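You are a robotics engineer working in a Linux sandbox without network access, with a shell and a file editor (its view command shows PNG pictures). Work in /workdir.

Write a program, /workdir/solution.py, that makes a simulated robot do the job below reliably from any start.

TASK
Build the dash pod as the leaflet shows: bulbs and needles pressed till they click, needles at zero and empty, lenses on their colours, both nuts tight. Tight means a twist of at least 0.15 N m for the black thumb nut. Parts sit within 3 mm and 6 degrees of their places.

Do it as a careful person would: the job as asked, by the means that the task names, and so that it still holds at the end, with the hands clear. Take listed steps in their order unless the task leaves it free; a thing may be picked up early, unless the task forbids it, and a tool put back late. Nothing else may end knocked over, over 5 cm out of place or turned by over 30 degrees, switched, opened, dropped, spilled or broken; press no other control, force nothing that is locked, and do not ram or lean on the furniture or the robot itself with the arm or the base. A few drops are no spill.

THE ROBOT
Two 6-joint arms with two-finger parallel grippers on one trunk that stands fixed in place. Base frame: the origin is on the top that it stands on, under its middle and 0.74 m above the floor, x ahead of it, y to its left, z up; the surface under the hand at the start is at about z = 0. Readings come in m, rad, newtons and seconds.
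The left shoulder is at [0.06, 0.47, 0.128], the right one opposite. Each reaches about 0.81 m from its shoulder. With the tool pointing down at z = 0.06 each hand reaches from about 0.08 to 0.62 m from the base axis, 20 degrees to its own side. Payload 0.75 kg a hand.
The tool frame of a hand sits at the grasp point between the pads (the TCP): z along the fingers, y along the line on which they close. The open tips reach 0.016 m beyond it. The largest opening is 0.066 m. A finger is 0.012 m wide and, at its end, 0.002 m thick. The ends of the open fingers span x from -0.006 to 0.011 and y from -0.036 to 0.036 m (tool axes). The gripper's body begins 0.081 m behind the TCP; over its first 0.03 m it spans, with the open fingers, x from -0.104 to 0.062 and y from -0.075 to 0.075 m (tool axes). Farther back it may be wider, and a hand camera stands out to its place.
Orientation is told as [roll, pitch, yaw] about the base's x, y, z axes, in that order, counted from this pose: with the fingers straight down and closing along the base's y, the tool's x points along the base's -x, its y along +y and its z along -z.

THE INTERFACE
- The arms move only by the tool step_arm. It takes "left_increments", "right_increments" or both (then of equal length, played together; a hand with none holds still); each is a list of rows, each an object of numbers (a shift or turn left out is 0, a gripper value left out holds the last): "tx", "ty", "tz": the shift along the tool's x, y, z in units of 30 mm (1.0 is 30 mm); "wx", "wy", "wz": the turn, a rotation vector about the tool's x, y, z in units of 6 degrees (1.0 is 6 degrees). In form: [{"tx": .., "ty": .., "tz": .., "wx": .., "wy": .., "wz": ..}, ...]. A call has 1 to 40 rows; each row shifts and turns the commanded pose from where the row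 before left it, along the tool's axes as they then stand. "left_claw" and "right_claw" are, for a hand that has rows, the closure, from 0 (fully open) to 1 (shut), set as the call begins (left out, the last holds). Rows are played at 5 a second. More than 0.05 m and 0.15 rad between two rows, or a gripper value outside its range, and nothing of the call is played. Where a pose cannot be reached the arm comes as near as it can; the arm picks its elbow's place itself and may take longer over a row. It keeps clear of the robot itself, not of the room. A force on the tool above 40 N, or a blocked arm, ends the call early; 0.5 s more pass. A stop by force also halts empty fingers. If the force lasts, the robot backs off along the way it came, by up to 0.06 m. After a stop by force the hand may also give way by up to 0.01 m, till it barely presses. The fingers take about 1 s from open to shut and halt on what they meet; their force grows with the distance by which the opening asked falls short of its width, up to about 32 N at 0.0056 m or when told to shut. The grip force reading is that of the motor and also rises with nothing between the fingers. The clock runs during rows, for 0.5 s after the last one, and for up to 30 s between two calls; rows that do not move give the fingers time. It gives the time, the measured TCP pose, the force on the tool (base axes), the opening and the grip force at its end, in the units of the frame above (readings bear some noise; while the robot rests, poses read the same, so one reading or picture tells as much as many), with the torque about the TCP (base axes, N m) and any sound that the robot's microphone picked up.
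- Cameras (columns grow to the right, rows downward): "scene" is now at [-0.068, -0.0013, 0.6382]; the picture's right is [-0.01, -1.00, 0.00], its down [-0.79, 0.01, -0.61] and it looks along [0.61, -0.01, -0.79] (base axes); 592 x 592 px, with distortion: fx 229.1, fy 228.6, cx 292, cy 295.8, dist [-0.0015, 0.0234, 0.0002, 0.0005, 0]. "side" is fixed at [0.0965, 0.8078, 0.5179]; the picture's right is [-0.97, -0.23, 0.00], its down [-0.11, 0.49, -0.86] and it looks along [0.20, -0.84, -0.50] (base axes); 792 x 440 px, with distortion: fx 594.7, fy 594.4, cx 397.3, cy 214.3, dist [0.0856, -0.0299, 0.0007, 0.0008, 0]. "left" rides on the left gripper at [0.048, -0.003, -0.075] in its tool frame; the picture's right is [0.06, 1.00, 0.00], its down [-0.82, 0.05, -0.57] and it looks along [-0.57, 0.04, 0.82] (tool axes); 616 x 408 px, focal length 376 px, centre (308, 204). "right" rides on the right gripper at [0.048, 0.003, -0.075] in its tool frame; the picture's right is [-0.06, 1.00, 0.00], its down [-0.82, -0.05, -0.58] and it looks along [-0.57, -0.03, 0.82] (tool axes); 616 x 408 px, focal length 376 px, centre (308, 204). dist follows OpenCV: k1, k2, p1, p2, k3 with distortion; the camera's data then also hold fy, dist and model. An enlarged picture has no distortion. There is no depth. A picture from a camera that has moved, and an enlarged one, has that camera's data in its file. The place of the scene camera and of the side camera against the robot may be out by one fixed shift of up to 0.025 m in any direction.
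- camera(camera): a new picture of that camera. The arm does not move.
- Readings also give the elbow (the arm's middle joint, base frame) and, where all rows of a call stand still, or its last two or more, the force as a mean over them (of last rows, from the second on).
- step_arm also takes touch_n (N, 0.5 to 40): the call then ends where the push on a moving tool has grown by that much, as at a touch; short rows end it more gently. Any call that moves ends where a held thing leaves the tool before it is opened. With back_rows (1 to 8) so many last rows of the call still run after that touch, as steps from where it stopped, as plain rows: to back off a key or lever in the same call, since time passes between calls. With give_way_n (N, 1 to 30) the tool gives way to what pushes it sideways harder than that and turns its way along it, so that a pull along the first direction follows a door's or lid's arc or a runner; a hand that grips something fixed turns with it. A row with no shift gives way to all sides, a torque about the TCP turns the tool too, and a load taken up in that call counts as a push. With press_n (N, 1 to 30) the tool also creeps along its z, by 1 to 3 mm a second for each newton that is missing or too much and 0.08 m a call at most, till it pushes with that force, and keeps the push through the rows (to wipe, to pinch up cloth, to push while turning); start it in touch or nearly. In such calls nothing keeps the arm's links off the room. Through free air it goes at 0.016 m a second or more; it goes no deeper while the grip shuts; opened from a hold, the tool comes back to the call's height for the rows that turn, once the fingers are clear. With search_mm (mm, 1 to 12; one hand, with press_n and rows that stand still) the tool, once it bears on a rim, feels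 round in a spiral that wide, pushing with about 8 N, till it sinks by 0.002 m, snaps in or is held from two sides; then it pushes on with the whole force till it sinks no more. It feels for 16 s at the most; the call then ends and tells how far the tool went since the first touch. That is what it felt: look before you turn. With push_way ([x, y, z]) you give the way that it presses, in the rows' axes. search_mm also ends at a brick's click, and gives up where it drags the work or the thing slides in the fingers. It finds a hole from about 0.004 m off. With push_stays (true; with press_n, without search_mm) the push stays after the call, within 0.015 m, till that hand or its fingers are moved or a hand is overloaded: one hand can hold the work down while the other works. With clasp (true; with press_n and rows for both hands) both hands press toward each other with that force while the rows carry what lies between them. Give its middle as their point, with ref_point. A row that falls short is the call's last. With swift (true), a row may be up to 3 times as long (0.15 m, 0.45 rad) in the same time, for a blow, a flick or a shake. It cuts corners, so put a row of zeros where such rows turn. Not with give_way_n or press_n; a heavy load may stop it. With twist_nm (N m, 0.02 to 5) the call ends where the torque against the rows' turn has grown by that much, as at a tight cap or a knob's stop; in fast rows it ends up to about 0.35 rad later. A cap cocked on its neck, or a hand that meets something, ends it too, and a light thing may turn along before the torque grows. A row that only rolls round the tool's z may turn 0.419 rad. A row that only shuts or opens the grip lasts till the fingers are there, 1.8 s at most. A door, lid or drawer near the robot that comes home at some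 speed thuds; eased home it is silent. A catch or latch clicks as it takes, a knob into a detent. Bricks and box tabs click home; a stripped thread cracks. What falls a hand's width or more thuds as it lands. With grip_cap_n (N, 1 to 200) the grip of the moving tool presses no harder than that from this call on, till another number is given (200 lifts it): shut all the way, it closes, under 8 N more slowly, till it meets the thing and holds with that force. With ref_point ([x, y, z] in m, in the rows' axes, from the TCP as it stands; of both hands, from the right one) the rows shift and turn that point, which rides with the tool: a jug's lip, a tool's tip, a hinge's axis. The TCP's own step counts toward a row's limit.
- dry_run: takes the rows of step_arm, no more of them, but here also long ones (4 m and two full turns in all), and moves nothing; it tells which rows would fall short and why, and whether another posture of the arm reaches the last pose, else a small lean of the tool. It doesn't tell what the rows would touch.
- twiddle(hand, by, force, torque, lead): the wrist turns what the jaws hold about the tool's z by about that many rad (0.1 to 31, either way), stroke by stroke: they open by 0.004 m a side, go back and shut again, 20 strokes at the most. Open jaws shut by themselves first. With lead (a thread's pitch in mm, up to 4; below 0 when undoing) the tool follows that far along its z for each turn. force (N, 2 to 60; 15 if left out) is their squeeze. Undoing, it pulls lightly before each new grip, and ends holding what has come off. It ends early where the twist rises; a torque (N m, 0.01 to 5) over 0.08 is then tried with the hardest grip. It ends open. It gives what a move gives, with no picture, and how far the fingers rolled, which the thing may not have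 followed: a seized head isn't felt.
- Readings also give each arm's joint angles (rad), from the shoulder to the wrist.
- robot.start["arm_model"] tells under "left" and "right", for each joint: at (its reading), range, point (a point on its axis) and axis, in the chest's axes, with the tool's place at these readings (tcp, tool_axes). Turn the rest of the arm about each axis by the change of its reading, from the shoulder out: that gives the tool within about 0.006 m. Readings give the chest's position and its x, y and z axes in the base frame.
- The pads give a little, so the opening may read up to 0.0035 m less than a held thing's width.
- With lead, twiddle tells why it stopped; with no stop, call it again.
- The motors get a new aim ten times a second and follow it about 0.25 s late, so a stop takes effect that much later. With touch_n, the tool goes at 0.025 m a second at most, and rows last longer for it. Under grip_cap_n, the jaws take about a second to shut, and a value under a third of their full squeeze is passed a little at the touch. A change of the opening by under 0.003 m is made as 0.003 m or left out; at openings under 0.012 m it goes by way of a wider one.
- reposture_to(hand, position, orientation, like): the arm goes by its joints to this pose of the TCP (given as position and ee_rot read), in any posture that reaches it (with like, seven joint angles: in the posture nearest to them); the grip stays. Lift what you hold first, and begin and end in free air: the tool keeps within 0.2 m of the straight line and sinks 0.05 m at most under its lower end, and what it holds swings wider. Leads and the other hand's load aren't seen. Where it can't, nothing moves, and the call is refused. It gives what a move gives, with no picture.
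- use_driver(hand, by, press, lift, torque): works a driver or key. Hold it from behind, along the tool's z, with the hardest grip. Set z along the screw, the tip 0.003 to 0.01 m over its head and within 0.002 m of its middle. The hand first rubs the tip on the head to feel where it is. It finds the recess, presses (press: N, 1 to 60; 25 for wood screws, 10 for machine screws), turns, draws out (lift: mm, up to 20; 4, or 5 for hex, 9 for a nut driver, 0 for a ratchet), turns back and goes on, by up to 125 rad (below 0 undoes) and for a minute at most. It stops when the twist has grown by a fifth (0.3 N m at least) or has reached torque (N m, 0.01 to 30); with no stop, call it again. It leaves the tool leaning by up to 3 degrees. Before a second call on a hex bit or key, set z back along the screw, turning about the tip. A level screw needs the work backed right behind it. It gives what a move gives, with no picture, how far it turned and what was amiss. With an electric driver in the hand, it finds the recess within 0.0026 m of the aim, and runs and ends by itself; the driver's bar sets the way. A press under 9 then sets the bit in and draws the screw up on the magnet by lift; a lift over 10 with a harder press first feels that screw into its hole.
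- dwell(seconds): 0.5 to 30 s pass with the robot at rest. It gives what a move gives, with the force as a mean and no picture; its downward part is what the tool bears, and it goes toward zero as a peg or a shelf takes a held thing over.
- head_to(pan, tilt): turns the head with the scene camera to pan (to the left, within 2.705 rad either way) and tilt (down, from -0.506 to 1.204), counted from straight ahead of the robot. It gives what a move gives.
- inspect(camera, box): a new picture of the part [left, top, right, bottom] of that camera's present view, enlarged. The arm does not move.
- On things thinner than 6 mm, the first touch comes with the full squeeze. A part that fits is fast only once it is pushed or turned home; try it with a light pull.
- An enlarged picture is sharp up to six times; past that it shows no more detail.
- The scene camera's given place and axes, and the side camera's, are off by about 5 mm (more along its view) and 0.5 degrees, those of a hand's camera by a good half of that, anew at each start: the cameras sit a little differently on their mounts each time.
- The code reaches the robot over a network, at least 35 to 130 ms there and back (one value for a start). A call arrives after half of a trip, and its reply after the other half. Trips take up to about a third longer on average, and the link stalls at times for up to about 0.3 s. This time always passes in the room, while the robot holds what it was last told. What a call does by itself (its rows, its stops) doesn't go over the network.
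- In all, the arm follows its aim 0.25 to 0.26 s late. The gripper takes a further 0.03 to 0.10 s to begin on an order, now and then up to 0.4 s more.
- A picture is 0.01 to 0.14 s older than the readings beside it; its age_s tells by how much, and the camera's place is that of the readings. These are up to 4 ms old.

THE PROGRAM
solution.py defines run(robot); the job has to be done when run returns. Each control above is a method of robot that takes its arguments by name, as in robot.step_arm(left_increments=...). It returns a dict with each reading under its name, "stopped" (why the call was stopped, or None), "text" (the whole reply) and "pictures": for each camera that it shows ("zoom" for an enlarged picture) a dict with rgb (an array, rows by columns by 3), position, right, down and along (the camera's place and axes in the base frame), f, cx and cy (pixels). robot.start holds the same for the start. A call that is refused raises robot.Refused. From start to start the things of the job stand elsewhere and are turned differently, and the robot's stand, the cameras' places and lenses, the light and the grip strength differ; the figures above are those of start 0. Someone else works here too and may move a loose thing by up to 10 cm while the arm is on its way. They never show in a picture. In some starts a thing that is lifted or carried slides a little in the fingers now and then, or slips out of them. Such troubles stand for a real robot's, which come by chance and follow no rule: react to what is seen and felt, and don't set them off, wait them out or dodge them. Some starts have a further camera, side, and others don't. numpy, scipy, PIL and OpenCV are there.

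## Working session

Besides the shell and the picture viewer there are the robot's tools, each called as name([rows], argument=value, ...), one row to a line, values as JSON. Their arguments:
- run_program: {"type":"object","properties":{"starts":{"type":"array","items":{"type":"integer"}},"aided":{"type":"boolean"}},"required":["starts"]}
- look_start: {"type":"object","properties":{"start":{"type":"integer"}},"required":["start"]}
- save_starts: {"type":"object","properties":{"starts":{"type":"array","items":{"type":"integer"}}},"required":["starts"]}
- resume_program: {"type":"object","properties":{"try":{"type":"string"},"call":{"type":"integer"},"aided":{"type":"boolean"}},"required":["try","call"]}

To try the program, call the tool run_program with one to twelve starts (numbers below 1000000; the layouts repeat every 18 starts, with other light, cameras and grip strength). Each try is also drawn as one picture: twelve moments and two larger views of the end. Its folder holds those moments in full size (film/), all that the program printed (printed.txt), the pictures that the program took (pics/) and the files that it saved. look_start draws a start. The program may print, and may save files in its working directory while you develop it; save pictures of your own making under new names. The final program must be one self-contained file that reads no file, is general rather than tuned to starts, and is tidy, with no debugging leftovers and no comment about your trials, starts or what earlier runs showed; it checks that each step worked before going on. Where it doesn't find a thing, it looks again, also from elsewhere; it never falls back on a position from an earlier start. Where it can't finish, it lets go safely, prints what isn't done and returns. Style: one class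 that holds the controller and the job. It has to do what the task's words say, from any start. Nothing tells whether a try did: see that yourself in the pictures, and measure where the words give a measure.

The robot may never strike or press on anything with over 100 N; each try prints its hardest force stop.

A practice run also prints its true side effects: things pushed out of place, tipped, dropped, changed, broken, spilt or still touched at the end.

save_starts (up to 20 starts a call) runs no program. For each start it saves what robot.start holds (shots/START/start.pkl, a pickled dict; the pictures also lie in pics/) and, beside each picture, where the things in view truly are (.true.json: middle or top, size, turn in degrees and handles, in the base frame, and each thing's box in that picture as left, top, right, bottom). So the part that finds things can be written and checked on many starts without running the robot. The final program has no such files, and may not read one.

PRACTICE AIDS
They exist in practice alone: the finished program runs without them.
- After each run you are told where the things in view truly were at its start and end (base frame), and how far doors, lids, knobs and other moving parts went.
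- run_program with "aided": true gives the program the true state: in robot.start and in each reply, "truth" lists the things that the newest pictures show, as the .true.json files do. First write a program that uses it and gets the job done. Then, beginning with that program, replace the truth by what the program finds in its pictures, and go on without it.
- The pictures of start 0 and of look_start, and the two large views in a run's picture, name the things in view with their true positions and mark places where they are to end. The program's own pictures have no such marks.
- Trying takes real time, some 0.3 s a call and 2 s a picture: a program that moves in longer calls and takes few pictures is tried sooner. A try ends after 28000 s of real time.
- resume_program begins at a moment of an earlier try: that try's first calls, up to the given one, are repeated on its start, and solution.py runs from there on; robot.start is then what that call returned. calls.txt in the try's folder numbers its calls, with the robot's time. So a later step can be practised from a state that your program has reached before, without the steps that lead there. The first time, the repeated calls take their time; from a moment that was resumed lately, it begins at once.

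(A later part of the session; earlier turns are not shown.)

```bash
cd /workdir && cat src/50_ctrl.py
```

```text
# ---------------------------------------------------------------- the controller

class Trouble(Exception):
    """A step went wrong in a way that calls for a fresh look and another try."""


class DashPodBuilder:
    def __init__(self, robot):
        self.robot = robot
        self.arms = [Record(name=name, side=side, base=shift(-330.0), mount=None, white=None, held=None, aim=None, aim_q=None,
                            errors=np.zeros(30), doubt=np.diag(ERROR_SPREAD ** 2), seen_at=None,
                            lag=LAG_GUESS.copy(), lag_doubt=np.diag(LAG_SPREAD ** 2))
                     for name, side in (('left', 1), ('right', -1))]
        self.ground = self.heights = BENCH_HEIGHTS
        self.grown = widen(self.heights)
        self.scene, self.leaflet, self.heard = None, None, ''
        self.dice, self.unrest, self.moves, self.shunned = np.random.default_rng(0), 0.0, 0, []
        self.parts = parts_list()
        self.take_in(robot.start)
        for arm in self.arms:
            arm.aim, arm.aim_q = arm.reading, arm.q
            arm.mount = inverse(arm.reading) @ given_pose(robot.start['pictures'][arm.name])

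    # ------------------------------------------------------------ moving

    def take_in(self, reply):
        """Keeps the readings of a reply."""
        self.reply = reply
        self.heard += reply.get('heard') or ''
        for arm in self.arms:
            turn = Rotation.from_euler('xyz', reply[arm.name + '_ee_rot']).as_matrix()
            arm.reading = frame(turn, np.array(reply[arm.name + '_position']) * 1000) @ DOWN
            q = np.delete(reply[arm.name + '_joint angles'], 2)
            scale = np.array([10, 10, 10, 1000, 1000, 1000])
            terms, miss = jacobian(arm.side, q) * scale[:, None], gap(forward(arm.side, q), arm.reading) * scale
            arm.q = q + np.linalg.solve(terms.T @ terms + 1e6 * np.eye(6), terms.T @ miss)
            arm.width = reply[arm.name + '_width'] * 1000
            arm.torque = np.array(reply[arm.name + '_ft_torque'])
            arm.force = np.array(reply.get(arm.name + '_mean force') or reply[arm.name + '_ft_force'])

    @staticmethod
    def tool(arm):
        return true_pose(arm, arm.q)

    def play(self, arm, aims, **options):
        """Gives the joints these aims, one for each row; long steps get rows in between."""
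        postures = [arm.aim_q]
        for q in aims:
            step = gap(forward(arm.side, postures[-1]), forward(arm.side, q))
            only_roll = np.array_equal(q[:5], postures[-1][:5])
            count = int(max(np.linalg.norm(step[:3]) / 44, np.linalg.norm(step[3:]) / (0.4 if only_roll else 0.135))) + 1
            postures += [*np.linspace(postures[-1], q, count + 1)[1:-1], q]
        for first in range(1, len(postures), 40):
            rows = []
            for q in postures[first:first + 40]:
                step = gap(np.eye(4), inverse(arm.aim) @ forward(arm.side, q))
                step = np.r_[step[:3].round(1), step[3:].round(3)] * (q is not arm.aim_q)
                arm.aim, arm.aim_q = arm.aim @ nudge(np.eye(4), step), q
                values = np.r_[step[:3] / 30, step[3:] / np.radians(6)]
                rows.append(dict(zip(('tx', 'ty', 'tz', 'wx', 'wy', 'wz'), values.tolist())))
            self.take_in(self.robot.step_arm(**{arm.name + '_increments': rows}, **options))
            if self.reply['stopped'] or any('out of reach' in key for key in self.reply):
                why = self.reply['stopped'] or 'out of reach'
                arm.aim, arm.aim_q = arm.reading, arm.q
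                if 'now the measured one' not in why:
                    self.take_in(self.robot.reposture_to(hand=arm.name, position=self.reply[arm.name + '_position'],
                                                         orientation=self.reply[arm.name + '_ee_rot'],
                                                         like=self.reply[arm.name + '_joint angles']))
                raise Trouble('the %s arm was stopped: %s' % (arm.name, why))

    def follow(self, arm, path, rest=1, free=True, **options):
        """Leads the joints through postures, each joint with its aim ahead by what it lags."""
        way, last, aims = np.zeros(6), arm.q, []
        for q in path:
            before, way = way, np.where(np.abs(q - last) > 0.0002, np.sign(q - last), way)
            lag = lag_terms(arm.side, q, way) @ arm.lag
            if not aims:
                aims.append(last + lag)
            aims.append(q + lag)
            moved, last = q - last, q
        start = arm.q
        self.play(arm, aims + aims[-1:] * rest, **options)
        self.learn_lag(arm, start, way, free & (np.abs(moved) > 0.0004) & ((arm.q - start) * way > 0.002))

    def learn_lag(self, arm, start, way, sliding):
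        """Brings the lag figures up to date from the joints that slid till the end of a move."""
        if sliding.any():
            drift = 0.002 ** 2 * min(1.0, np.abs(arm.q - start).max() / 0.3 + 0.05)
            arm.lag_doubt[[1, 2], [1, 2]] += drift
            terms = lag_terms(arm.side, arm.q, way)[sliding]
            scatter = jacobian(arm.side, arm.q) / np.array([0.6, 0.6, 0.6, 0.004, 0.004, 0.004])[:, None]
            noise = np.linalg.inv(scatter.T @ scatter + np.eye(6) / 0.01 ** 2) + np.eye(6) * 0.0008 ** 2
            surprise = (arm.aim_q - arm.q)[sliding] - terms @ arm.lag
            arm.lag, arm.lag_doubt = kalman(arm.lag, arm.lag_doubt, terms, surprise, noise[np.ix_(sliding, sliding)])

    def glide(self, arm, goal, pace=8.0, free=True):
        """Takes the fingertips along a straight line, by up to `pace` mm in a row."""
        start = self.tool(arm) @ PAD
        step = gap(start, goal @ PAD)
        count = int(max(np.linalg.norm(step[:3]), 100 * np.linalg.norm(step[3:])) / pace) + 1
        shares = np.arange(1, count + 1) / count
        path = joints_for(arm, np.array([nudge(start, step * share) for share in shares]) @ inverse(PAD))
        if not in_range(path, -0.05).all():
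            raise Trouble('the %s arm cannot go straight to its goal' % arm.name)
        self.follow(arm, path, free=free, touch_n=BUMP)

    def roll(self, arm, angle, pace, rest=1):
        """Turns the hand about its own axis, clockwise as the arm sees it, by `pace` rad in a row."""
        angles = np.linspace(0, -arm.side * angle, int(abs(angle) / pace) + 2)[1:]
        aims = [arm.aim_q + (0, 0, 0, 0, 0, turn) for turn in angles]
        self.play(arm, aims + aims[-1:] * rest)

    def dip(self, arm, goal, heights):
        """Leads the tool through these heights over a pose."""
        path = joints_for(arm, raised(goal, np.array(heights, float)))
        if not in_range(path, -0.05).all():
            raise Trouble('the %s arm cannot reach its goal' % arm.name)
        self.follow(arm, path, free=False, touch_n=BUMP)

    def settle(self, arm, goal, tolerance, point=PAD, tries=6, bias=(0.0, 0.0)):
        """Lowers the tool to a goal, each time with a better aim, till a point that rides on it is near enough."""
        bias, heights = np.r_[bias[:2], 0.0], np.arange(max(gap(goal, self.tool(arm))[2] - 2, 4), 0.5, -2.5)
        for attempt in range(tries):
            self.dip(arm, shift(*bias) @ goal, [*heights, 0])
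            miss = gap(self.tool(arm) @ point, goal @ point)[:3]
            self.note('settle', miss, bias, arm.force)
            if np.linalg.norm(miss / tolerance) < 1 + 0.15 * attempt:
                break
            if miss[2] < (-4.2 if attempt else -9):
                raise Trouble('something is in the way of the %s hand' % arm.name)
            bias += np.clip(0.6 * miss, -1.5, 1.5)
            heights = np.arange(6 + max(-miss[2] - 2, 0), 1, -2)
            heights = np.r_[heights[0], heights]
        return bias

    def route(self, arm, start, goal):
        """Postures from one to another on an arc that clears everything."""
        load = carry(arm.held.grip, arm.held.kind.skin) if arm.held else np.zeros((0, 3))
        time = np.linspace(0, 1, 161)[:, None]
        share = np.clip((time - 0.12) / 0.76, 0, 1)
        bulges = [(0, reach / 2 - lift, -reach, 0, reach / 2, 0) for reach in (0, 0.2, 0.4) for lift in (0, 0.06, 0.12, 0.2, 0.32, 0.5)]
        for bulge in np.vstack([bulges, self.dice.normal((0, -0.1, -0.3, 0, 0, 0), (0.15, 0.15, 0.25, 0.2, 0.2, 0.4), (150, 6))]):
            path = start + (goal - start) * share ** 2 * (3 - 2 * share) + bulge * np.sqrt(np.abs(np.sin(np.pi * time)))
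            if not in_range(path, -0.05).all():
                continue
            tools = true_pose(arm, path)
            step = np.abs(gap(tools[:-1], tools[1:]))
            pace = np.maximum(np.linalg.norm(step[:, :3], axis=1) / 36, np.linalg.norm(step[:, 3:], axis=1) / 0.12)
            rows = np.r_[0, np.cumsum(np.maximum(pace, np.abs(np.diff(path, axis=0)).max(1) / 0.14))]
            checks = np.unique(np.searchsorted(rows, np.r_[np.arange(0, rows[-1], 0.3), rows[-1]]))
            height, apart = aloft(self.grown, tools[checks], arm.width, load), berth(arm.side, path[checks], arm.width)
            ends = np.minimum(height[0] + 8 * rows[checks], height[-1] + 8 * (rows[-1] - rows[checks]))
            if np.all(height >= np.minimum(ends - 2, 18)) and apart.min() >= min(apart[0], apart[-1], 7) - 2:
                count = int(np.ceil(rows[-1])) + 2
                ease = np.cumsum(np.r_[0.5, np.ones(count - 2), 0.5]) / (count - 1) * rows[-1]
                return np.stack([np.interp(ease, rows, joint) for joint in path.T], -1)
        return None

    def travel(self, arm, goal):
        """Takes an arm through free air to a posture; the other arm gets out of its way first."""
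        for other in self.arms:
            if other is not arm and not self.parked(other):
                self.park(other)
        self.swing(arm, goal)

    def swing(self, arm, goal):
        path = self.route(arm, arm.q, goal)
        if path is None:
            raise Trouble('the %s arm has no free way' % arm.name)
        self.follow(arm, path, rest=2)

    @staticmethod
    def parked(arm):
        return np.abs(arm.q - PARK)[:3].max() < 0.15

    def park(self, arm):
        if not self.parked(arm):
            self.swing(arm, PARK)

    def jaws(self, arm, width, rows=None, **options):
        rows = rows or 2 + int(abs(width - arm.width) / 14)
        self.play(arm, [arm.aim_q] * rows, **{arm.name + '_claw': float(np.clip(1 - width / 66, 0, 1))}, **options)

    # ------------------------------------------------------------ looking

    def snap(self, camera, box=None):
        if box is None:
            return self.robot.camera(camera=camera)['pictures'][camera]
        return self.robot.inspect(camera=camera, box=[float(edge) for edge in box])['pictures']['zoom']

    def hand_view(self, arm, picture, q):
        tool = true_pose(arm, q)
        view = make_view(picture, tool @ arm.mount, arm.white)
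        for finger in on_fingers(FINGER, arm.width):
            cover_up(view, carry(tool, finger), view.f / 100)
        return view

    def camera_terms(self, arm, q):
        """How the pose of a hand's camera changes with each error of its arm."""
        camera, small = true_pose(arm, q) @ arm.mount, 1e-3 * ERROR_SPREAD + 1e-9
        moved = np.array([true_pose(arm, q, arm.errors + change) @ arm.mount for change in np.diag(small)])
        return camera, gap(camera, moved).T / small

    def forget_posture(self, arm, q):
        """What was left over in the last posture holds the less, the farther the arm has gone."""
        keep = 0.0 if arm.seen_at is None else np.exp(-np.linalg.norm(q - arm.seen_at) / 0.6)
        fade = np.r_[np.ones(24), np.full(6, keep)]
        arm.errors = arm.errors * fade
        arm.doubt = arm.doubt * np.outer(fade, fade) + np.diag(ERROR_SPREAD ** 2 * (1 - fade ** 2))
        arm.seen_at = q

    def learn_errors(self, arm, q, camera, information):
        self.forget_posture(arm, q)
        expected, terms = self.camera_terms(arm, q)
        noise = np.linalg.inv(information + np.diag([1e-4] * 3 + [10.0] * 3)) + np.diag([0.05] * 3 + [2e-4] * 3) ** 2
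        arm.errors, arm.doubt = kalman(arm.errors, arm.doubt, terms, gap(expected, camera), noise)

    def locate(self, arm, picture, q):
        """Corrects the model of an arm by the edges of the bench in a picture from its hand."""
        self.forget_posture(arm, q)
        view = self.hand_view(arm, picture, q)
        expected, terms = self.camera_terms(arm, q)
        doubt = np.sqrt(np.diag(terms @ arm.doubt @ terms.T))
        prior, reaches = np.diag(np.r_[1 + 2 * doubt[:3], 0.004 + 2 * doubt[3:]]) ** 2, (7, 5, 3, 2, 2)
        if doubt[:3].max() > 1.5:
            found = search_bench(view, min(90, 20 + 4 * doubt[:3].max()), min(0.15, 3 * doubt[5]))
            view.pose, reaches = inverse(found) @ expected, (9, 7, 5, 4, 3, 2, 2)
            prior = prior + np.diag([15] * 3 + [0.05] * 3) ** 2
        view.share, information = fit_camera(view, BENCH_EDGES, self.heights, prior, reaches)
        view.sighting = (q, view.pose, information) if view.share > 0.4 else None
        self.note(arm, view, expected)
        if view.sighting:
            self.learn_errors(arm, *view.sighting)
        view.pose = true_pose(arm, q) @ arm.mount
        return view

    def note(self, *a): pass

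    def look(self, arm):
        return self.locate(arm, self.snap(arm.name), arm.q)

    def lookouts(self, arm, target, distance, count=3000):
        """Postures, and their tool poses, from which a hand's camera faces a point."""
        dice = np.random.default_rng(0).uniform(size=(3, count))
        cameras = (shift(*target) @ spin('z', 2 * np.pi * dice[0]) @ spin('x', np.pi - (2 * dice[1] - 0.75) * 0.85)
                   @ shift(z=-distance * (1 + 0.25 * dice[2])))
        tools = cameras @ inverse(arm.mount)
        q = joints_for(arm, tools)
        good = in_range(q, 0.15) & (np.abs(q[:, 3]) < 2.2) & (tools[:, 2, 2] < -0.6)
        return q[good], tools[good]

    def calibrate(self, arm):
        """Learns where a hand's camera sits, and the errors of its arm, from views of the pod."""
        self.jaws(arm, 66)
        arm.doubt = np.diag(ERROR_SPREAD ** 2)
        q, tools = self.lookouts(arm, (0, 0, POD_FLOOR), 210)
        q = q[aloft(self.grown, tools, 66) > 55]
        chosen = [q[np.abs(q[:, 3:] - (0, 1.3, 1.0)).sum(1).argmin()]]
        for _ in range(6):
            apart = np.linalg.norm((q[:, None] - np.array(chosen)) * (3, 2, 2, 1.5, 1.5, 0.7), axis=2)
            chosen.append(q[apart.min(1).argmax()])
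        shots = []
        for goal in sorted(chosen, key=lambda posture: posture[5]):
            self.travel(arm, goal)
            self.play(arm, [arm.aim_q] * 2)
            shots.append((self.snap(arm.name), arm.q))
        view = make_view(dict(shots[0][0], rgb=np.mean([picture['rgb'] for picture, _ in shots], 0)), arm.mount)
        prior = np.diag([6, 6, 6, 0.004, 0.004, 0.004]) ** 2
        share, _ = fit_camera(view, finger_edges(arm.width), None, prior, (36, 24, 16, 10, 6, 3, 2, 2))
        arm.mount = view.pose
        views = [self.locate(arm, *shot) for shot in shots]
        views = [view if view.sighting else self.locate(arm, *shot) for view, shot in zip(views, shots)]
        views = [view for view in views if view.sighting]
        if share < 0.5 or len(views) < 4:
            raise Trouble('the %s hand could not be calibrated' % arm.name)
        arm.doubt = np.diag(ERROR_SPREAD ** 2)
        for view in views:
            self.learn_errors(arm, *view.sighting)
        arm.white = np.median([floor_colour(view) for view in views], 0)

    def scene_view(self, low, high):
        """An enlarged picture from the head of the part of the bench between two corners."""
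        corners = np.array([(x, y, z) for x in (low[0], high[0]) for y in (low[1], high[1]) for z in (0, 50)])
        pixels = project(self.scene, corners)
        middle, half = (pixels.min(0) + pixels.max(0)) / 2, np.ptp(pixels, axis=0).max() / 2
        limit = np.array(self.scene.covered.shape[::-1])
        middle = np.clip(middle, half, limit - half)
        return make_view(self.snap('scene', np.r_[middle - half, middle + half]), self.scene.pose, self.scene.white)

    def hide_arms(self, view):
        """Leaves out of a view from the head what the arms hide."""
        for arm in self.arms:
            for points in HAND_BODY + on_fingers(FINGER, arm.width) + on_fingers(FINGER_ROOT, arm.width):
                cover_up(view, carry(self.tool(arm), points), 3)
            joints = carry(arm.base, np.array([link[:3, 3] for link in links(arm.side, arm.q)]))
            for a, b in zip(joints[1:4], joints[2:5]):
                cover_up(view, np.vstack([end + box_skin((-40,) * 3, (40,) * 3, 80) for end in (a, b)]), 3)
        return view

    def overview(self, pose):
        """A sharp view from the head of what lies round a pose."""
        view = self.hide_arms(self.scene_view(pose[:2, 3] - 135, pose[:2, 3] + 135))
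        fit_camera(view, BENCH_EDGES, self.heights, np.diag([0.3] * 3 + [0.0003] * 3) ** 2, (3, 2))
        return view

    def panorama(self):
        """One sharp picture from the head of the whole work area, pieced together from enlarged ones."""
        zoom, tile, size = 5.5, 106, np.array(self.scene.covered.shape[::-1])
        pixels = project(self.scene, prism(WORK_AREA, 0, 40))
        low, high = np.clip(pixels.min(0), 0, size - tile), np.clip(pixels.max(0), tile, size)
        centre, shape = zoom * (self.scene.centre - low), tuple((zoom * (high - low)).astype(int).tolist())
        image = np.zeros((*shape[::-1], 3), np.uint8)
        lefts, tops = (np.linspace(a, b - tile, int(np.ceil((b - a - 4) / (tile - 4)))) for a, b in zip(low, high))
        for left in lefts:
            for top in tops:
                picture = self.snap('scene', (left, top, left + tile, top + tile))
                scale = zoom * self.scene.f / picture['f']
                offset = centre - scale * (np.array([picture['cx'], picture['cy']]) - 0.5)
                cv2.warpAffine(np.asarray(picture['rgb'], np.uint8), np.c_[scale * np.eye(2), offset], shape, image,
                               borderMode=cv2.BORDER_TRANSPARENT)
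        whole = {'rgb': image, 'f': zoom * self.scene.f, 'cx': centre[0] + 0.5, 'cy': centre[1] + 0.5}
        view = self.hide_arms(make_view(whole, self.scene.pose, self.scene.white))
        view.covered |= cv2.dilate(np.uint8(image.max(2) == 0), np.ones((7, 7), np.uint8))
        prior = np.diag([4.0] * 3 + [0.004] * 3) ** 2
        view.share, _ = fit_camera(view, BENCH_EDGES, self.heights, prior, (9, 5, 3, 2, 2))
        self.scene.pose = view.pose
        return view

    def find_bench(self):
        """Finds the bench with the head's camera and makes it the frame of everything."""
        picture = self.snap('scene')
        given = given_pose(picture)
        self.scene = make_view(picture, shift(x=-320.0) @ given)
        view = self.scene_view((-200, -260), (200, 260))
        self.scene.pose = inverse(search_bench(view, 170, 0.2)) @ view.pose
        for half, spread in ((360, 20.0), (150, 8.0)):
            view = self.scene_view((-140, -half), (140, half))
            prior = np.diag([spread] * 3 + [spread / 1000] * 3) ** 2
            share, _ = fit_camera(view, BENCH_EDGES, self.heights, prior, (9, 7, 5, 3, 2, 2))
            self.scene.pose = view.pose
        if share < 0.3:
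            raise Trouble('the pod is not to be seen')
        base = self.scene.pose @ inverse(given)
        middle = inverse(base)[:3, 3]
        for arm in self.arms:
            arm.base = spin('z', np.arctan2(base[1, 0], base[0, 0])) @ shift(-middle[0], -middle[1])
        self.scene.white = floor_colour(view)
        self.leaflet = find_leaflet(self.scene_view((130, -340), (240, 340)))
        self.ground = surroundings(self.arms[0].base, self.leaflet)
        self.remap()

    def lost(self):
        """The parts whose place is not known, the largest first."""
        held = [id(arm.held) for arm in self.arms]
        return sorted((part for part in self.parts if part.pose is None and id(part) not in held), key=lambda part: -part.kind.size)

    def search(self, view, in_pod):
        """Looks for the lost parts in a view, beside the pod or also in it."""
        for kind in {part.kind.name: part.kind for part in self.lost()}.values():
            rest = Record(**dict(vars(view), covered=view.covered.copy()))
            hide_fixtures(rest, self.arms[0].base, self.leaflet)
            hide_pod(rest, kind, in_pod)
            for part in self.parts:
                if part.pose is not None:
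                    hide_part(rest, part.kind, part.pose)
            wanted = [part for part in self.lost() if part.kind is kind]
            for part, fit in zip(wanted, seek(rest, kind, self.heights, len(wanted))):
                part.pose = fit.pose
                self.note('found', part, rest, fit)

    def survey(self):
        """Finds out anew where all the loose parts lie."""
        for arm in self.arms:
            self.park(arm)
        view = self.panorama()
        if view.share < 0.25:
            self.find_bench()
            view, self.arms[0].white, self.arms[1].white = self.panorama(), None, None
        for part in self.parts:
            part.pose = part.pose if part.done or part.clicked else None
        self.remap()
        part = self.next_part()
        if part.pose is None and part.grip is not None:
            part.pose = self.fit_seat([view], part)
        self.search(view, False)
        self.search(view, True)
        self.remap()

    def hunt(self, part):
        """Looks for a part that the head does not see with the cameras of the hands."""
        for x, y in LOOKOUTS:
            arm = self.arms[y < 0]
            q, tools = self.lookouts(arm, (x, y, BOARD_TOP), 230)
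            free = aloft(self.grown, tools, arm.width) > 60
            if part.pose is None and free.any():
                self.travel(arm, q[free][(tools[free] @ arm.mount)[:, 2, 2].argmin()])
                view = self.look(arm)
                self.search(view, False)
                self.search(view, True)
                self.remap()
        if part.pose is None:
            raise Trouble('the %s is nowhere to be seen' % part.kind.name)
```

```bash
cd /workdir && cat src/60_plan.py src/70_hand.py
```

```text
    # ------------------------------------------------------------ planning

    def remap(self, without=None):
        """Draws the height map anew, with every part that lies somewhere but one."""
        self.heights = self.ground.copy()
        for part in self.parts:
            if part.pose is not None and part is not without:
                paint_part(self.heights, part.kind, part.pose)
        self.grown = widen(self.heights)

    def stance_costs(self, tools, width):
        """How ill each of these tool poses suits each arm; infinite where it cannot get there."""
        q = np.array([joints_for(arm, np.array([tools, shift(z=45.0) @ tools])) for arm in self.arms])
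        slack = np.nan_to_num(np.minimum(q - JOINT_LOW, JOINT_HIGH - q).min((1, 3)))
        costs = np.where(slack > 0.05, 0.2 / np.maximum(slack, 0.05), np.inf) + 4 * (1 + tools[:, 2, 2])
        for tool in self.shunned:
            alike = (tools[:, :3, :3] * tool[:3, :3]).sum((1, 2)) - 3
            costs += 4 * np.exp(5 * alike) * (np.linalg.norm(tools[:, :3, 3] - tool[:3, 3], axis=1) < 45)
        alive = np.isfinite(costs).any(0)
        margin = room(self.grown, tools[alive], width)
        costs[:, alive] += np.where(margin > 0, 3 / np.maximum(margin, 1), np.inf)
        for arm, postures, row in zip(self.arms, q, costs):
            near = np.isfinite(row) & (postures[0, :, 2] > 1.9)
            row[near] += np.where(berth(arm.side, postures[0, near], width) > 7, 0, np.inf)
        return costs

    def grasp_costs(self, kind, pose, wanted=True):
        """The cost of each grasp of a part at a pose: by arm, turn and variant."""
        tools = pose @ kind.grasps
        roll = np.abs(tools[..., 2, 1])
        alive = np.isfinite(kind.grasp_costs) & (tools[..., 2, 2] < -0.5) & (roll < 0.5) & wanted
        costs = np.full((2, *alive.shape), np.inf)
        for chosen, width in ((alive & ~by_ends(kind.grasps), kind.width), (alive & by_ends(kind.grasps), kind.length)):
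            costs[:, chosen] = self.stance_costs(tools[chosen], opening(width)) + (kind.grasp_costs / 2 + 6 * roll)[chosen]
        return costs

    def onward_costs(self, part):
        """What each grasp costs from there on: at the part's seat, or else by way of a new grasp."""
        kind, lean = part.kind, np.abs(lean_of(part.kind.grasps))
        costs = self.grasp_costs(kind, part.seat, (lean < 0.01) | (kind.name != 'nut'))
        costs = costs.min(1, keepdims=True) if kind.round else costs
        blade_down = ('needle' in kind.name) & (kind.grasps[..., 0, 2] > -0.55)
        return np.minimum(costs, np.select([by_ends(kind.grasps), lean < 0.95, blade_down, lean < 2.5], [80, 20, 60, 40], 60))

    def best_grasp(self, part, pose, onward, wanted=True):
        """The arm and the grasp with which to take a part up from a pose, and what they cost."""
        costs = self.grasp_costs(part.kind, pose, wanted) + onward + self.dice.uniform(0, self.unrest, part.kind.grasp_costs.shape)
        side, turn, variant = np.unravel_index(costs.argmin(), costs.shape)
        return self.arms[side], part.kind.grasps[turn, variant], costs.min()

    def way_to(self, part, onward):
        """The cost of taking a part, the arm and the grasp; if it is hemmed in, the hand may stand a little aside."""
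        plans = []
        for x, y in [(0.0, 0.0), *ring(0, 0, PLAY - 0.7, 8)[:-1]]:
            if not plans or plans[0][0] > 70:
                arm, grasp, cost = self.best_grasp(part, shift(x, y) @ part.pose, onward)
                plans.append((cost + 25 * bool(plans), arm, inverse(part.pose) @ shift(x, y) @ part.pose @ grasp))
        return min(plans, key=lambda plan: plan[0])

    def seat_costs(self, arm, part, seats, heights):
        """How ill it suits a hand to let its part go in each of these seats, or at some heights over them."""
        tools = seats @ inverse(part.grip)
        return np.min([self.stance_costs(shift(z=height) @ tools, opening(part.width))[int(arm.side < 0)] + 3 * height
                       for height in heights], 0)

    def best_seat(self, arm, part):
        """The seat of a part, turned so as to suit the hand that holds it; None if that cannot get it there."""
        seats = part.seat @ spin('z', TURNS if part.kind.round else TURNS[:1])
        costs = self.seat_costs(arm, part, seats, (0.0, 1.5))
        if np.isfinite(costs).any() and (part.kind.name != 'nut' or part.grip[2, 2] < -0.995):
            return seats[costs.argmin()]
        return None

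    def stations(self, part, lean):
        """Tool poses of a given lean in which the held part rests on a free piece of the board."""
        attitude = spin('y', np.clip(lean, *LEAN_LIMITS)) @ DOWN @ inverse(PAD)
        skin = carry(part.grip, part.kind.skin)
        fingers = carry(attitude, np.vstack(on_fingers(FINGER, 0.0)))
        low = min(carry(attitude, skin)[:, 2].min(), fingers[:, 2].min() - 0.8)
        x, y, turn = self.dice.uniform((-118, -325, 0), (90, 325, 2 * np.pi), (2500, 3)).T
        tools = shift(x, y, BOARD_TOP - low) @ spin('z', turn) @ attitude
        under = carry(tools, skin[::4])
        free = (height_at(self.grown[12], under).max(1) == BOARD_TOP) & (height_at(self.heights, under).min(1) == BOARD_TOP)
        return tools[free & ((np.abs(x + 80) < 20) | (np.abs(y) > 130))]

    def best_station(self, arm, part):
        """Where a hand can put its part down for a better grasp, and the lean it then swings to, if any."""
        kind, side = part.kind, int(arm.side < 0)
        leans = wrap(lean_of(inverse(part.grip)) - np.radians([0, 90, -90, 180])) * ~by_ends(inverse(part.grip))
        excess = np.abs(leans - np.clip(leans, *LEAN_LIMITS))
        attitude = (np.maximum(excess, 0.25) + (kind.name == 'bulb', 0.01, 0.01, 0.02)).argmin()
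        tools = self.stations(part, leans[attitude])
        costs = self.stance_costs(tools, opening(part.width))[side]
        if attitude in (1, 2) and excess[0] > 0.15:
            swing = PAD @ spin('y', LEAN_LIMITS[attitude - 1] - np.clip(leans[attitude], *LEAN_LIMITS)) @ inverse(PAD)
            costs += 2 * self.stance_costs(shift(z=3.0) @ tools @ swing, opening(part.width))[side]
            if np.isfinite(costs).any():
                return tools[costs.argmin()], True
        near = np.argsort(costs + np.linalg.norm(tools[:, :2, 3] - part.seat[:2, 3], axis=1) / 60)[:12]
        near, onward = near[np.isfinite(costs[near])], self.onward_costs(part)
        if not len(near):
            raise Trouble('there is no place to put the %s down' % kind.name)
        totals = [costs[i] + self.best_grasp(part, level(kind, tools[i] @ part.grip), onward)[2] for i in near]
        return tools[near[np.argmin(totals)]], False

    # ------------------------------------------------------------ handling

    def measure(self, arm, part, far=None):
        """Measures anew a part that lies before a hand; `far` is a view from the head with no hand in the way."""
        kind = part.kind
        self.remap(part)
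        views = [far or self.overview(part.pose), self.look(arm)]
        spread = spread_along(np.eye(4), (3, 3, 1), (kind.sway, kind.sway, 0.15))
        fit = fit_near(views, kind, part.pose, self.heights, spread, 0.97)
        if min(fit.share, fit.last) < 0.6:
            other = seek_at(views, kind, carry(part.pose, kind.middle[None])[0], self.heights)
            other = fit_near(views, kind, other.pose, self.heights, spread, 0.97) if other and other.good else fit
            fit = other if other.share > fit.share + 0.12 else fit
        self.note('refit', part, views, fit, part.pose, spread)
        if min(fit.share, fit.last) < 0.33:
            raise Trouble('the %s is not where it was' % kind.name)
        part.pose = fit.pose

    def holds(self, arm):
        return arm.held is not None and arm.held.width - 3.5 < arm.width < arm.held.width + 1

    def check_grip(self, arm, part):
        """Measures how a part sits in the hand."""
        kind = part.kind
        if not self.holds(arm):
            raise Trouble('the %s is not in the hand' % kind.name)
        views, tool = [self.overview(self.tool(arm) @ part.grip), self.look(arm)], self.tool(arm)
        guess = tool @ pinched(kind, part.grip)
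        axes = tool @ spin('y', -lean_of(inverse(part.grip)))
        spread = spread_along(axes, (2.0, 0.3, 2.0), (0.02, 2 * kind.sway, 0.1))
        fit = fit_near(views, kind, guess, self.heights, spread, 0.65)
        for swing in (0.6, -0.6, 1.2, -1.2):
            if fit.last < 0.45 and kind.size < 40:
                other = fit_near(views, kind, tool @ PAD @ spin('y', swing) @ inverse(tool @ PAD) @ guess, self.heights, spread, 1.0)
                fit = other if other.last > 0.6 and other.good else fit
        self.note('grip', part, views, fit, guess, spread)
        if fit.last < 0.33:
            raise Trouble('the %s sits askew in the hand' % kind.name)
        part.grip = inverse(tool) @ fit.pose

    def check_aim(self, arm, part, seat):
        """Measures how a part sits in the hand and makes sure that it can still get to its seat that way."""
        self.check_grip(arm, part)
        if not np.isfinite(self.seat_costs(arm, part, seat[None], (0.0, 1.5, 3.5))).all():
            raise Trouble('the %s has slid in the hand' % part.kind.name)

    def plan_pick(self, part):
        """The arm and the grasp for a part; of several loose parts that are alike, it becomes the handiest."""
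        self.remap(part)
        onward, plans = self.onward_costs(part), []
        for other in self.parts:
            loose = other.kind is part.kind and not (other.done or other.clicked or part.clicked)
            if other.pose is not None and (loose or other is part):
                self.remap(other)
                other.pose = level(other.kind, other.pose)
                cost, arm, grasp = self.way_to(other, onward)
                urgent = (other is part and self.moves > 0) or np.all(np.abs(other.pose[:2, 3]) < (60, 95))
                plans.append((cost - 100 * urgent, arm, grasp, other))
        cost, arm, grasp, other = min(plans, key=lambda plan: plan[0])
        self.note('grasp', part.kind.name, arm.name, 'lean %.0f cost %.1f' % (np.degrees(lean_of(grasp)), cost), 'ENDS' * int(by_ends(grasp)))
        part.pose, other.pose = other.pose, part.pose
        self.remap()
        if not np.isfinite(cost):
            raise Trouble('no grasp was found for the %s' % part.kind.name)
        return arm, grasp

    def reach_for(self, part):
        """Brings open fingers close over a part; gives the arm and the grasp."""
        for _ in range(3):
            arm, grasp = self.plan_pick(part)
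            planned, part.width = part.pose, part.kind.length if by_ends(grasp) else part.kind.width
            far, height = self.overview(planned), over_top(part.kind, planned, grasp)
            self.jaws(arm, self.widest(part, planned @ grasp))
            self.travel(arm, joints_for(arm, raised(planned @ grasp, max(34.0, height + 18))))
            self.measure(arm, part, far)
            if np.linalg.norm(gap(planned, part.pose) * (1, 1, 1, 20, 20, 20)) < 4:
                break
        else:
            raise Trouble('the %s does not lie still' % part.kind.name)
        self.glide(arm, raised(part.pose @ grasp, height + 16))
        self.glide(arm, raised(part.pose @ grasp, height), 5)
        self.measure(arm, part)
        return arm, grasp

    def widest(self, part, tool):
        """The widest opening for which there is room round a part."""
        self.remap(part)
        widths = np.minimum(opening(part.width) + np.array([6, 3, 0]), 66)
        width = next((width for width in widths if room(self.grown, tool[None], width)[0] > 2), widths[-1])
        self.remap()
        return width

    def pinch(self, arm, grasp, part):
        """Lowers the fingers round a part and shuts them; with little play, they are first lined up over it."""
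        tool, bias = part.pose @ grasp, np.zeros(3)
        height = gap(tool @ PAD, self.tool(arm) @ PAD)[2] / np.hypot(*tool[:2, 1])
        miss = gap(self.tool(arm) @ PAD, raised(tool, height) @ PAD)[:2]
        if height > 5 and np.linalg.norm(miss) > max((arm.width - part.width) / 2 - 3, 0.8):
            bias = self.settle(arm, raised(tool, height), (0.8, 0.8, 4), tries=4, bias=0.6 * miss)
        self.settle(arm, tool, (1.2, 1.2, 0.8), tries=4, bias=bias)
        self.jaws(arm, 0, rows=5)
        self.note('closed', arm, tool)
        arm.held, part.grip = part, inverse(self.tool(arm)) @ part.pose

    def take(self, arm, grasp, part):
        """Shuts the fingers, which stand close over their place, on a part and lifts it."""
        self.pinch(arm, grasp, part)
        part.pose = None
        self.glide(arm, shift(z=30.0) @ self.tool(arm))
        self.check_grip(arm, part)
        return arm

    def push(self, arm, goal, force, rows=3):
        """Leads the tool to a pose and has it lean downward there with a force."""
        q = joints_for(arm, goal)
        if not in_range(q, -0.05):
            raise Trouble('the %s arm cannot reach its goal' % arm.name)
        give = -force * jacobian(arm.side, q)[2] / 1000 / PUSH_STIFFNESS
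        way = np.clip((q + give - arm.q) / 0.003, -1, 1)
        aims = list(np.linspace(arm.aim_q, q + give + lag_terms(arm.side, q, way) @ arm.lag, rows + 1)[1:])
        self.play(arm, aims + aims[-1:])

    def ease(self, arm):
        """Takes the load off the tool where it is."""
        self.play(arm, list(np.linspace(arm.aim_q, arm.q + lag_terms(arm.side, arm.q, np.zeros(6)) @ arm.lag, 4)[1:]))

    def let_go(self, arm, part):
        self.ease(arm)
        part.pose, arm.held = self.tool(arm) @ part.grip, None
        self.jaws(arm, opening(part.width), rows=4)

    def set_down(self, arm, part):
        """Puts a part on the board; one that comes to lie on its side is taken again from its other end."""
        station, tumble = self.best_station(arm, part)
        self.note('station', (station @ part.grip)[:3, 3], (station @ part.grip)[:3, 2], tumble)
        self.travel(arm, joints_for(arm, shift(z=25.0) @ station))
        self.look(arm)
        self.glide(arm, shift(z=5.0) @ station, 5)
        self.dip(arm, station, (3, 1.5, 0))
        self.push(arm, station, 2)
        self.let_go(arm, part)
        if not tumble:
            return self.glide(arm, shift(z=30.0) @ self.tool(arm))
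        part.pose = level(part.kind, part.pose)
        same_line = (part.pose @ part.kind.grasps)[..., :3, 1] @ station[:3, 1] > 0.98
        onward = self.onward_costs(part) + np.where([other is arm for other in self.arms], 0, np.inf)[:, None, None]
        _, grasp, cost = self.best_grasp(part, part.pose, onward, same_line)
        self.note('tumble', 'lean %.0f cost %.1f' % (np.degrees(lean_of(grasp)), cost))
        if not np.isfinite(cost):
            return self.glide(arm, shift(z=30.0) @ self.tool(arm))
        self.glide(arm, shift(z=3.0) @ self.tool(arm))
        self.glide(arm, shift(z=3.0) @ part.pose @ grasp)
        if part.kind.round:
            self.measure(arm, part)
        self.take(arm, grasp, part)

    def enter(self, arm, part, seat):
        """Lowers a part at its seat, each time with a better aim, till it has found its way in."""
        kind = part.kind
        self.travel(arm, joints_for(arm, shift(z=kind.clear + 22) @ seat @ inverse(part.grip)))
        self.check_aim(arm, part, seat)
        self.glide(arm, shift(z=kind.clear + 7) @ seat @ inverse(part.grip), 5)
        self.check_aim(arm, part, seat)
        bias = self.settle(arm, shift(z=kind.clear + 3) @ seat @ inverse(part.grip), (0.8, 0.8, 2.5), part.grip, 3)
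        heights = np.arange(kind.clear + 2, kind.mouth - 5.1, -1.75)
        sight = spin('z', np.arctan2(*(seat - self.tool(arm) @ arm.mount)[1::-1, 3]))
        for probe in carry(sight, PROBES):
            self.dip(arm, shift(*bias + probe) @ seat @ inverse(part.grip), heights)
            miss = gap(self.tool(arm) @ part.grip, seat)
            self.note('peck', miss * (1, 1, 1, 57, 57, 57), bias, probe, arm.force)
            if -miss[2] < kind.mouth - 2:
                part.grip = inverse(self.tool(arm)) @ shift(*-probe) @ self.tool(arm) @ part.grip
                return
            bias[:2] += np.clip(0.6 * (miss + np.r_[probe, 0, 0, 0])[:2], -1, 1)
            bias[2] -= 0.8 * (arm.force[2] < 5)
            self.dip(arm, shift(*bias[:2]) @ seat @ inverse(part.grip), [kind.mouth + 6] * 2)
            self.check_aim(arm, part, seat)
            heights = kind.mouth + np.arange(5.5, -5.1, -1.75)
        raise Trouble('the %s does not go into its seat' % kind.name)

    def set_to_zero(self, arm, part, seat):
        """Turns a needle that is on its spindle, but not yet fast, till it is seen to point at zero."""
        for _ in range(4):
            self.check_grip(arm, part)
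            miss = gap(self.tool(arm) @ part.grip, seat)
            if abs(miss[5]) < np.radians(2):
                return
            self.dip(arm, seat @ inverse(part.grip), [-miss[2]] * 3)
        raise Trouble('the %s does not come to zero' % part.kind.name)

    def insert(self, arm, part, seat):
        """Puts the held part into its seat, presses it there if it has to click, and lets it go."""
        kind = part.kind
        self.heard = ''
        self.enter(arm, part, seat)
        if kind.turns and kind.clicks and 'snap' not in self.heard:
            self.set_to_zero(arm, part, seat)
        self.dip(arm, seat @ inverse(part.grip), np.arange(max(kind.mouth - 6, 1), 0, -2.5))
        for force in (3, 7, 11) if kind.clicks else (3,):
            self.push(arm, seat @ inverse(part.grip), force)
            self.note('pushed', arm, part, seat, force)
            part.clicked = 'snap' in self.heard
            if part.clicked:
                break
        if not part.clicked:
            self.ease(arm)
            self.check_grip(arm, part)
            miss = gap(self.tool(arm) @ part.grip @ shift(*kind.middle), seat @ shift(*kind.middle))
            if np.linalg.norm(miss[:2]) > 3 or -miss[2] > kind.mouth - 1 or np.linalg.norm(miss[3:5]) > 0.3:
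                raise Trouble('the %s has not gone into its seat' % kind.name)
        self.let_go(arm, part)
        self.glide(arm, shift(z=30.0) @ self.tool(arm), 6)
        part.clicked = 'snap' in self.heard
        self.check_seat(arm, part)

    def check_seat(self, arm, part):
        """Measures a part at its seat, with the hand that put it there and, once that has gone, with the head."""
        self.remap()
        near = self.look(arm)
        self.park(arm)
        self.remap(part)
        part.pose = self.fit_seat([self.overview(part.seat), near], part)
        self.remap()
        if part.pose is None:
            raise Trouble('the %s is not in its seat' % part.kind.name)

    def fit_seat(self, views, part):
        """The pose of a part if it is at its seat or nearly so, else None."""
        kind = part.kind
        spread = spread_along(np.eye(4), (0.7, 0.7, 1.5), (kind.sway / 2, kind.sway / 2, 0.05 + 0.1 * kind.clicks))
        fit = fit_near(views, kind, part.seat, self.heights, spread, 0.97)
        self.note('seat', part, views, fit, part.seat, spread)
        return fit.pose if part.clicked or (fit.share > 0.35 and fit.share + fit.colour > 0.7) else None

    def press(self, part):
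        """Presses on the top of a part with shut fingers till it clicks."""
        top = part.seat @ shift(z=part.kind.length)
        tools = top @ spin('z', TURNS) @ DOWN @ shift(-PAD_MIDDLE, 0.0, -TIP)
        self.remap(part)
        costs = self.stance_costs(tools, 0.0)
        if not np.isfinite(costs).any():
            raise Trouble('no hand can press the %s' % part.kind.name)
        side, turn = np.unravel_index(costs.argmin(), costs.shape)
        arm, tool = self.arms[side], tools[turn]
        self.remap()
        self.jaws(arm, 0)
        self.travel(arm, joints_for(arm, shift(z=25.0) @ tool))
        self.look(arm)
        self.glide(arm, shift(z=9.0) @ tool, 5)
        self.look(arm)
        bias = self.settle(arm, shift(z=4.5) @ tool, (0.8, 0.8, 1.5), tries=5)
        self.heard = ''
        self.dip(arm, shift(*bias) @ tool, (3, 1.5, 0))
        for force in range(6, 37, 5):
            self.push(arm, tool, force)
            self.note('press', force, gap(tool @ PAD, self.tool(arm) @ PAD) * (1, 1, 1, 57, 57, 57), arm.force)
            part.clicked = 'snap' in self.heard
            if part.clicked or self.tool(arm)[2, 3] < tool[2, 3] - 3:
                break
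        self.ease(arm)
        self.glide(arm, shift(z=25.0) @ tool, 6)
        self.check_seat(arm, part)

    @staticmethod
    def seated(part):
        """Whether a part was last measured in its seat."""
        kind, middle = part.kind, shift(*part.kind.middle)
        miss = gap(part.seat @ middle, part.pose @ middle)
        if part.clicked and kind.name == 'bulb':
            return True
        level_enough = part.pose[2, 2] > np.cos(np.radians(9 if kind.round else 6 if kind.clicks else 4.5))
        turned_right = kind.round or abs(miss[5]) < np.radians(3 if kind.clicks > part.clicked else 5)
        return np.linalg.norm(miss[:2]) < 2.5 and abs(miss[2]) < 2.5 and level_enough and turned_right

    def bring(self, part):
        """Brings a part from where it lies to its seat, with new grasps on the way if need be."""
        for self.moves in range(6):
            arm = next((arm for arm in self.arms if arm.held is part), None) or self.take(*self.reach_for(part), part)
            self.remap()
            seat = self.best_seat(arm, part)
            if seat is not None:
                return self.start_nut(arm, part, seat) if part.kind.name == 'nut' else self.insert(arm, part, seat)
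            self.set_down(arm, part)
        raise Trouble('no way was found to bring the %s to its seat' % part.kind.name)
```

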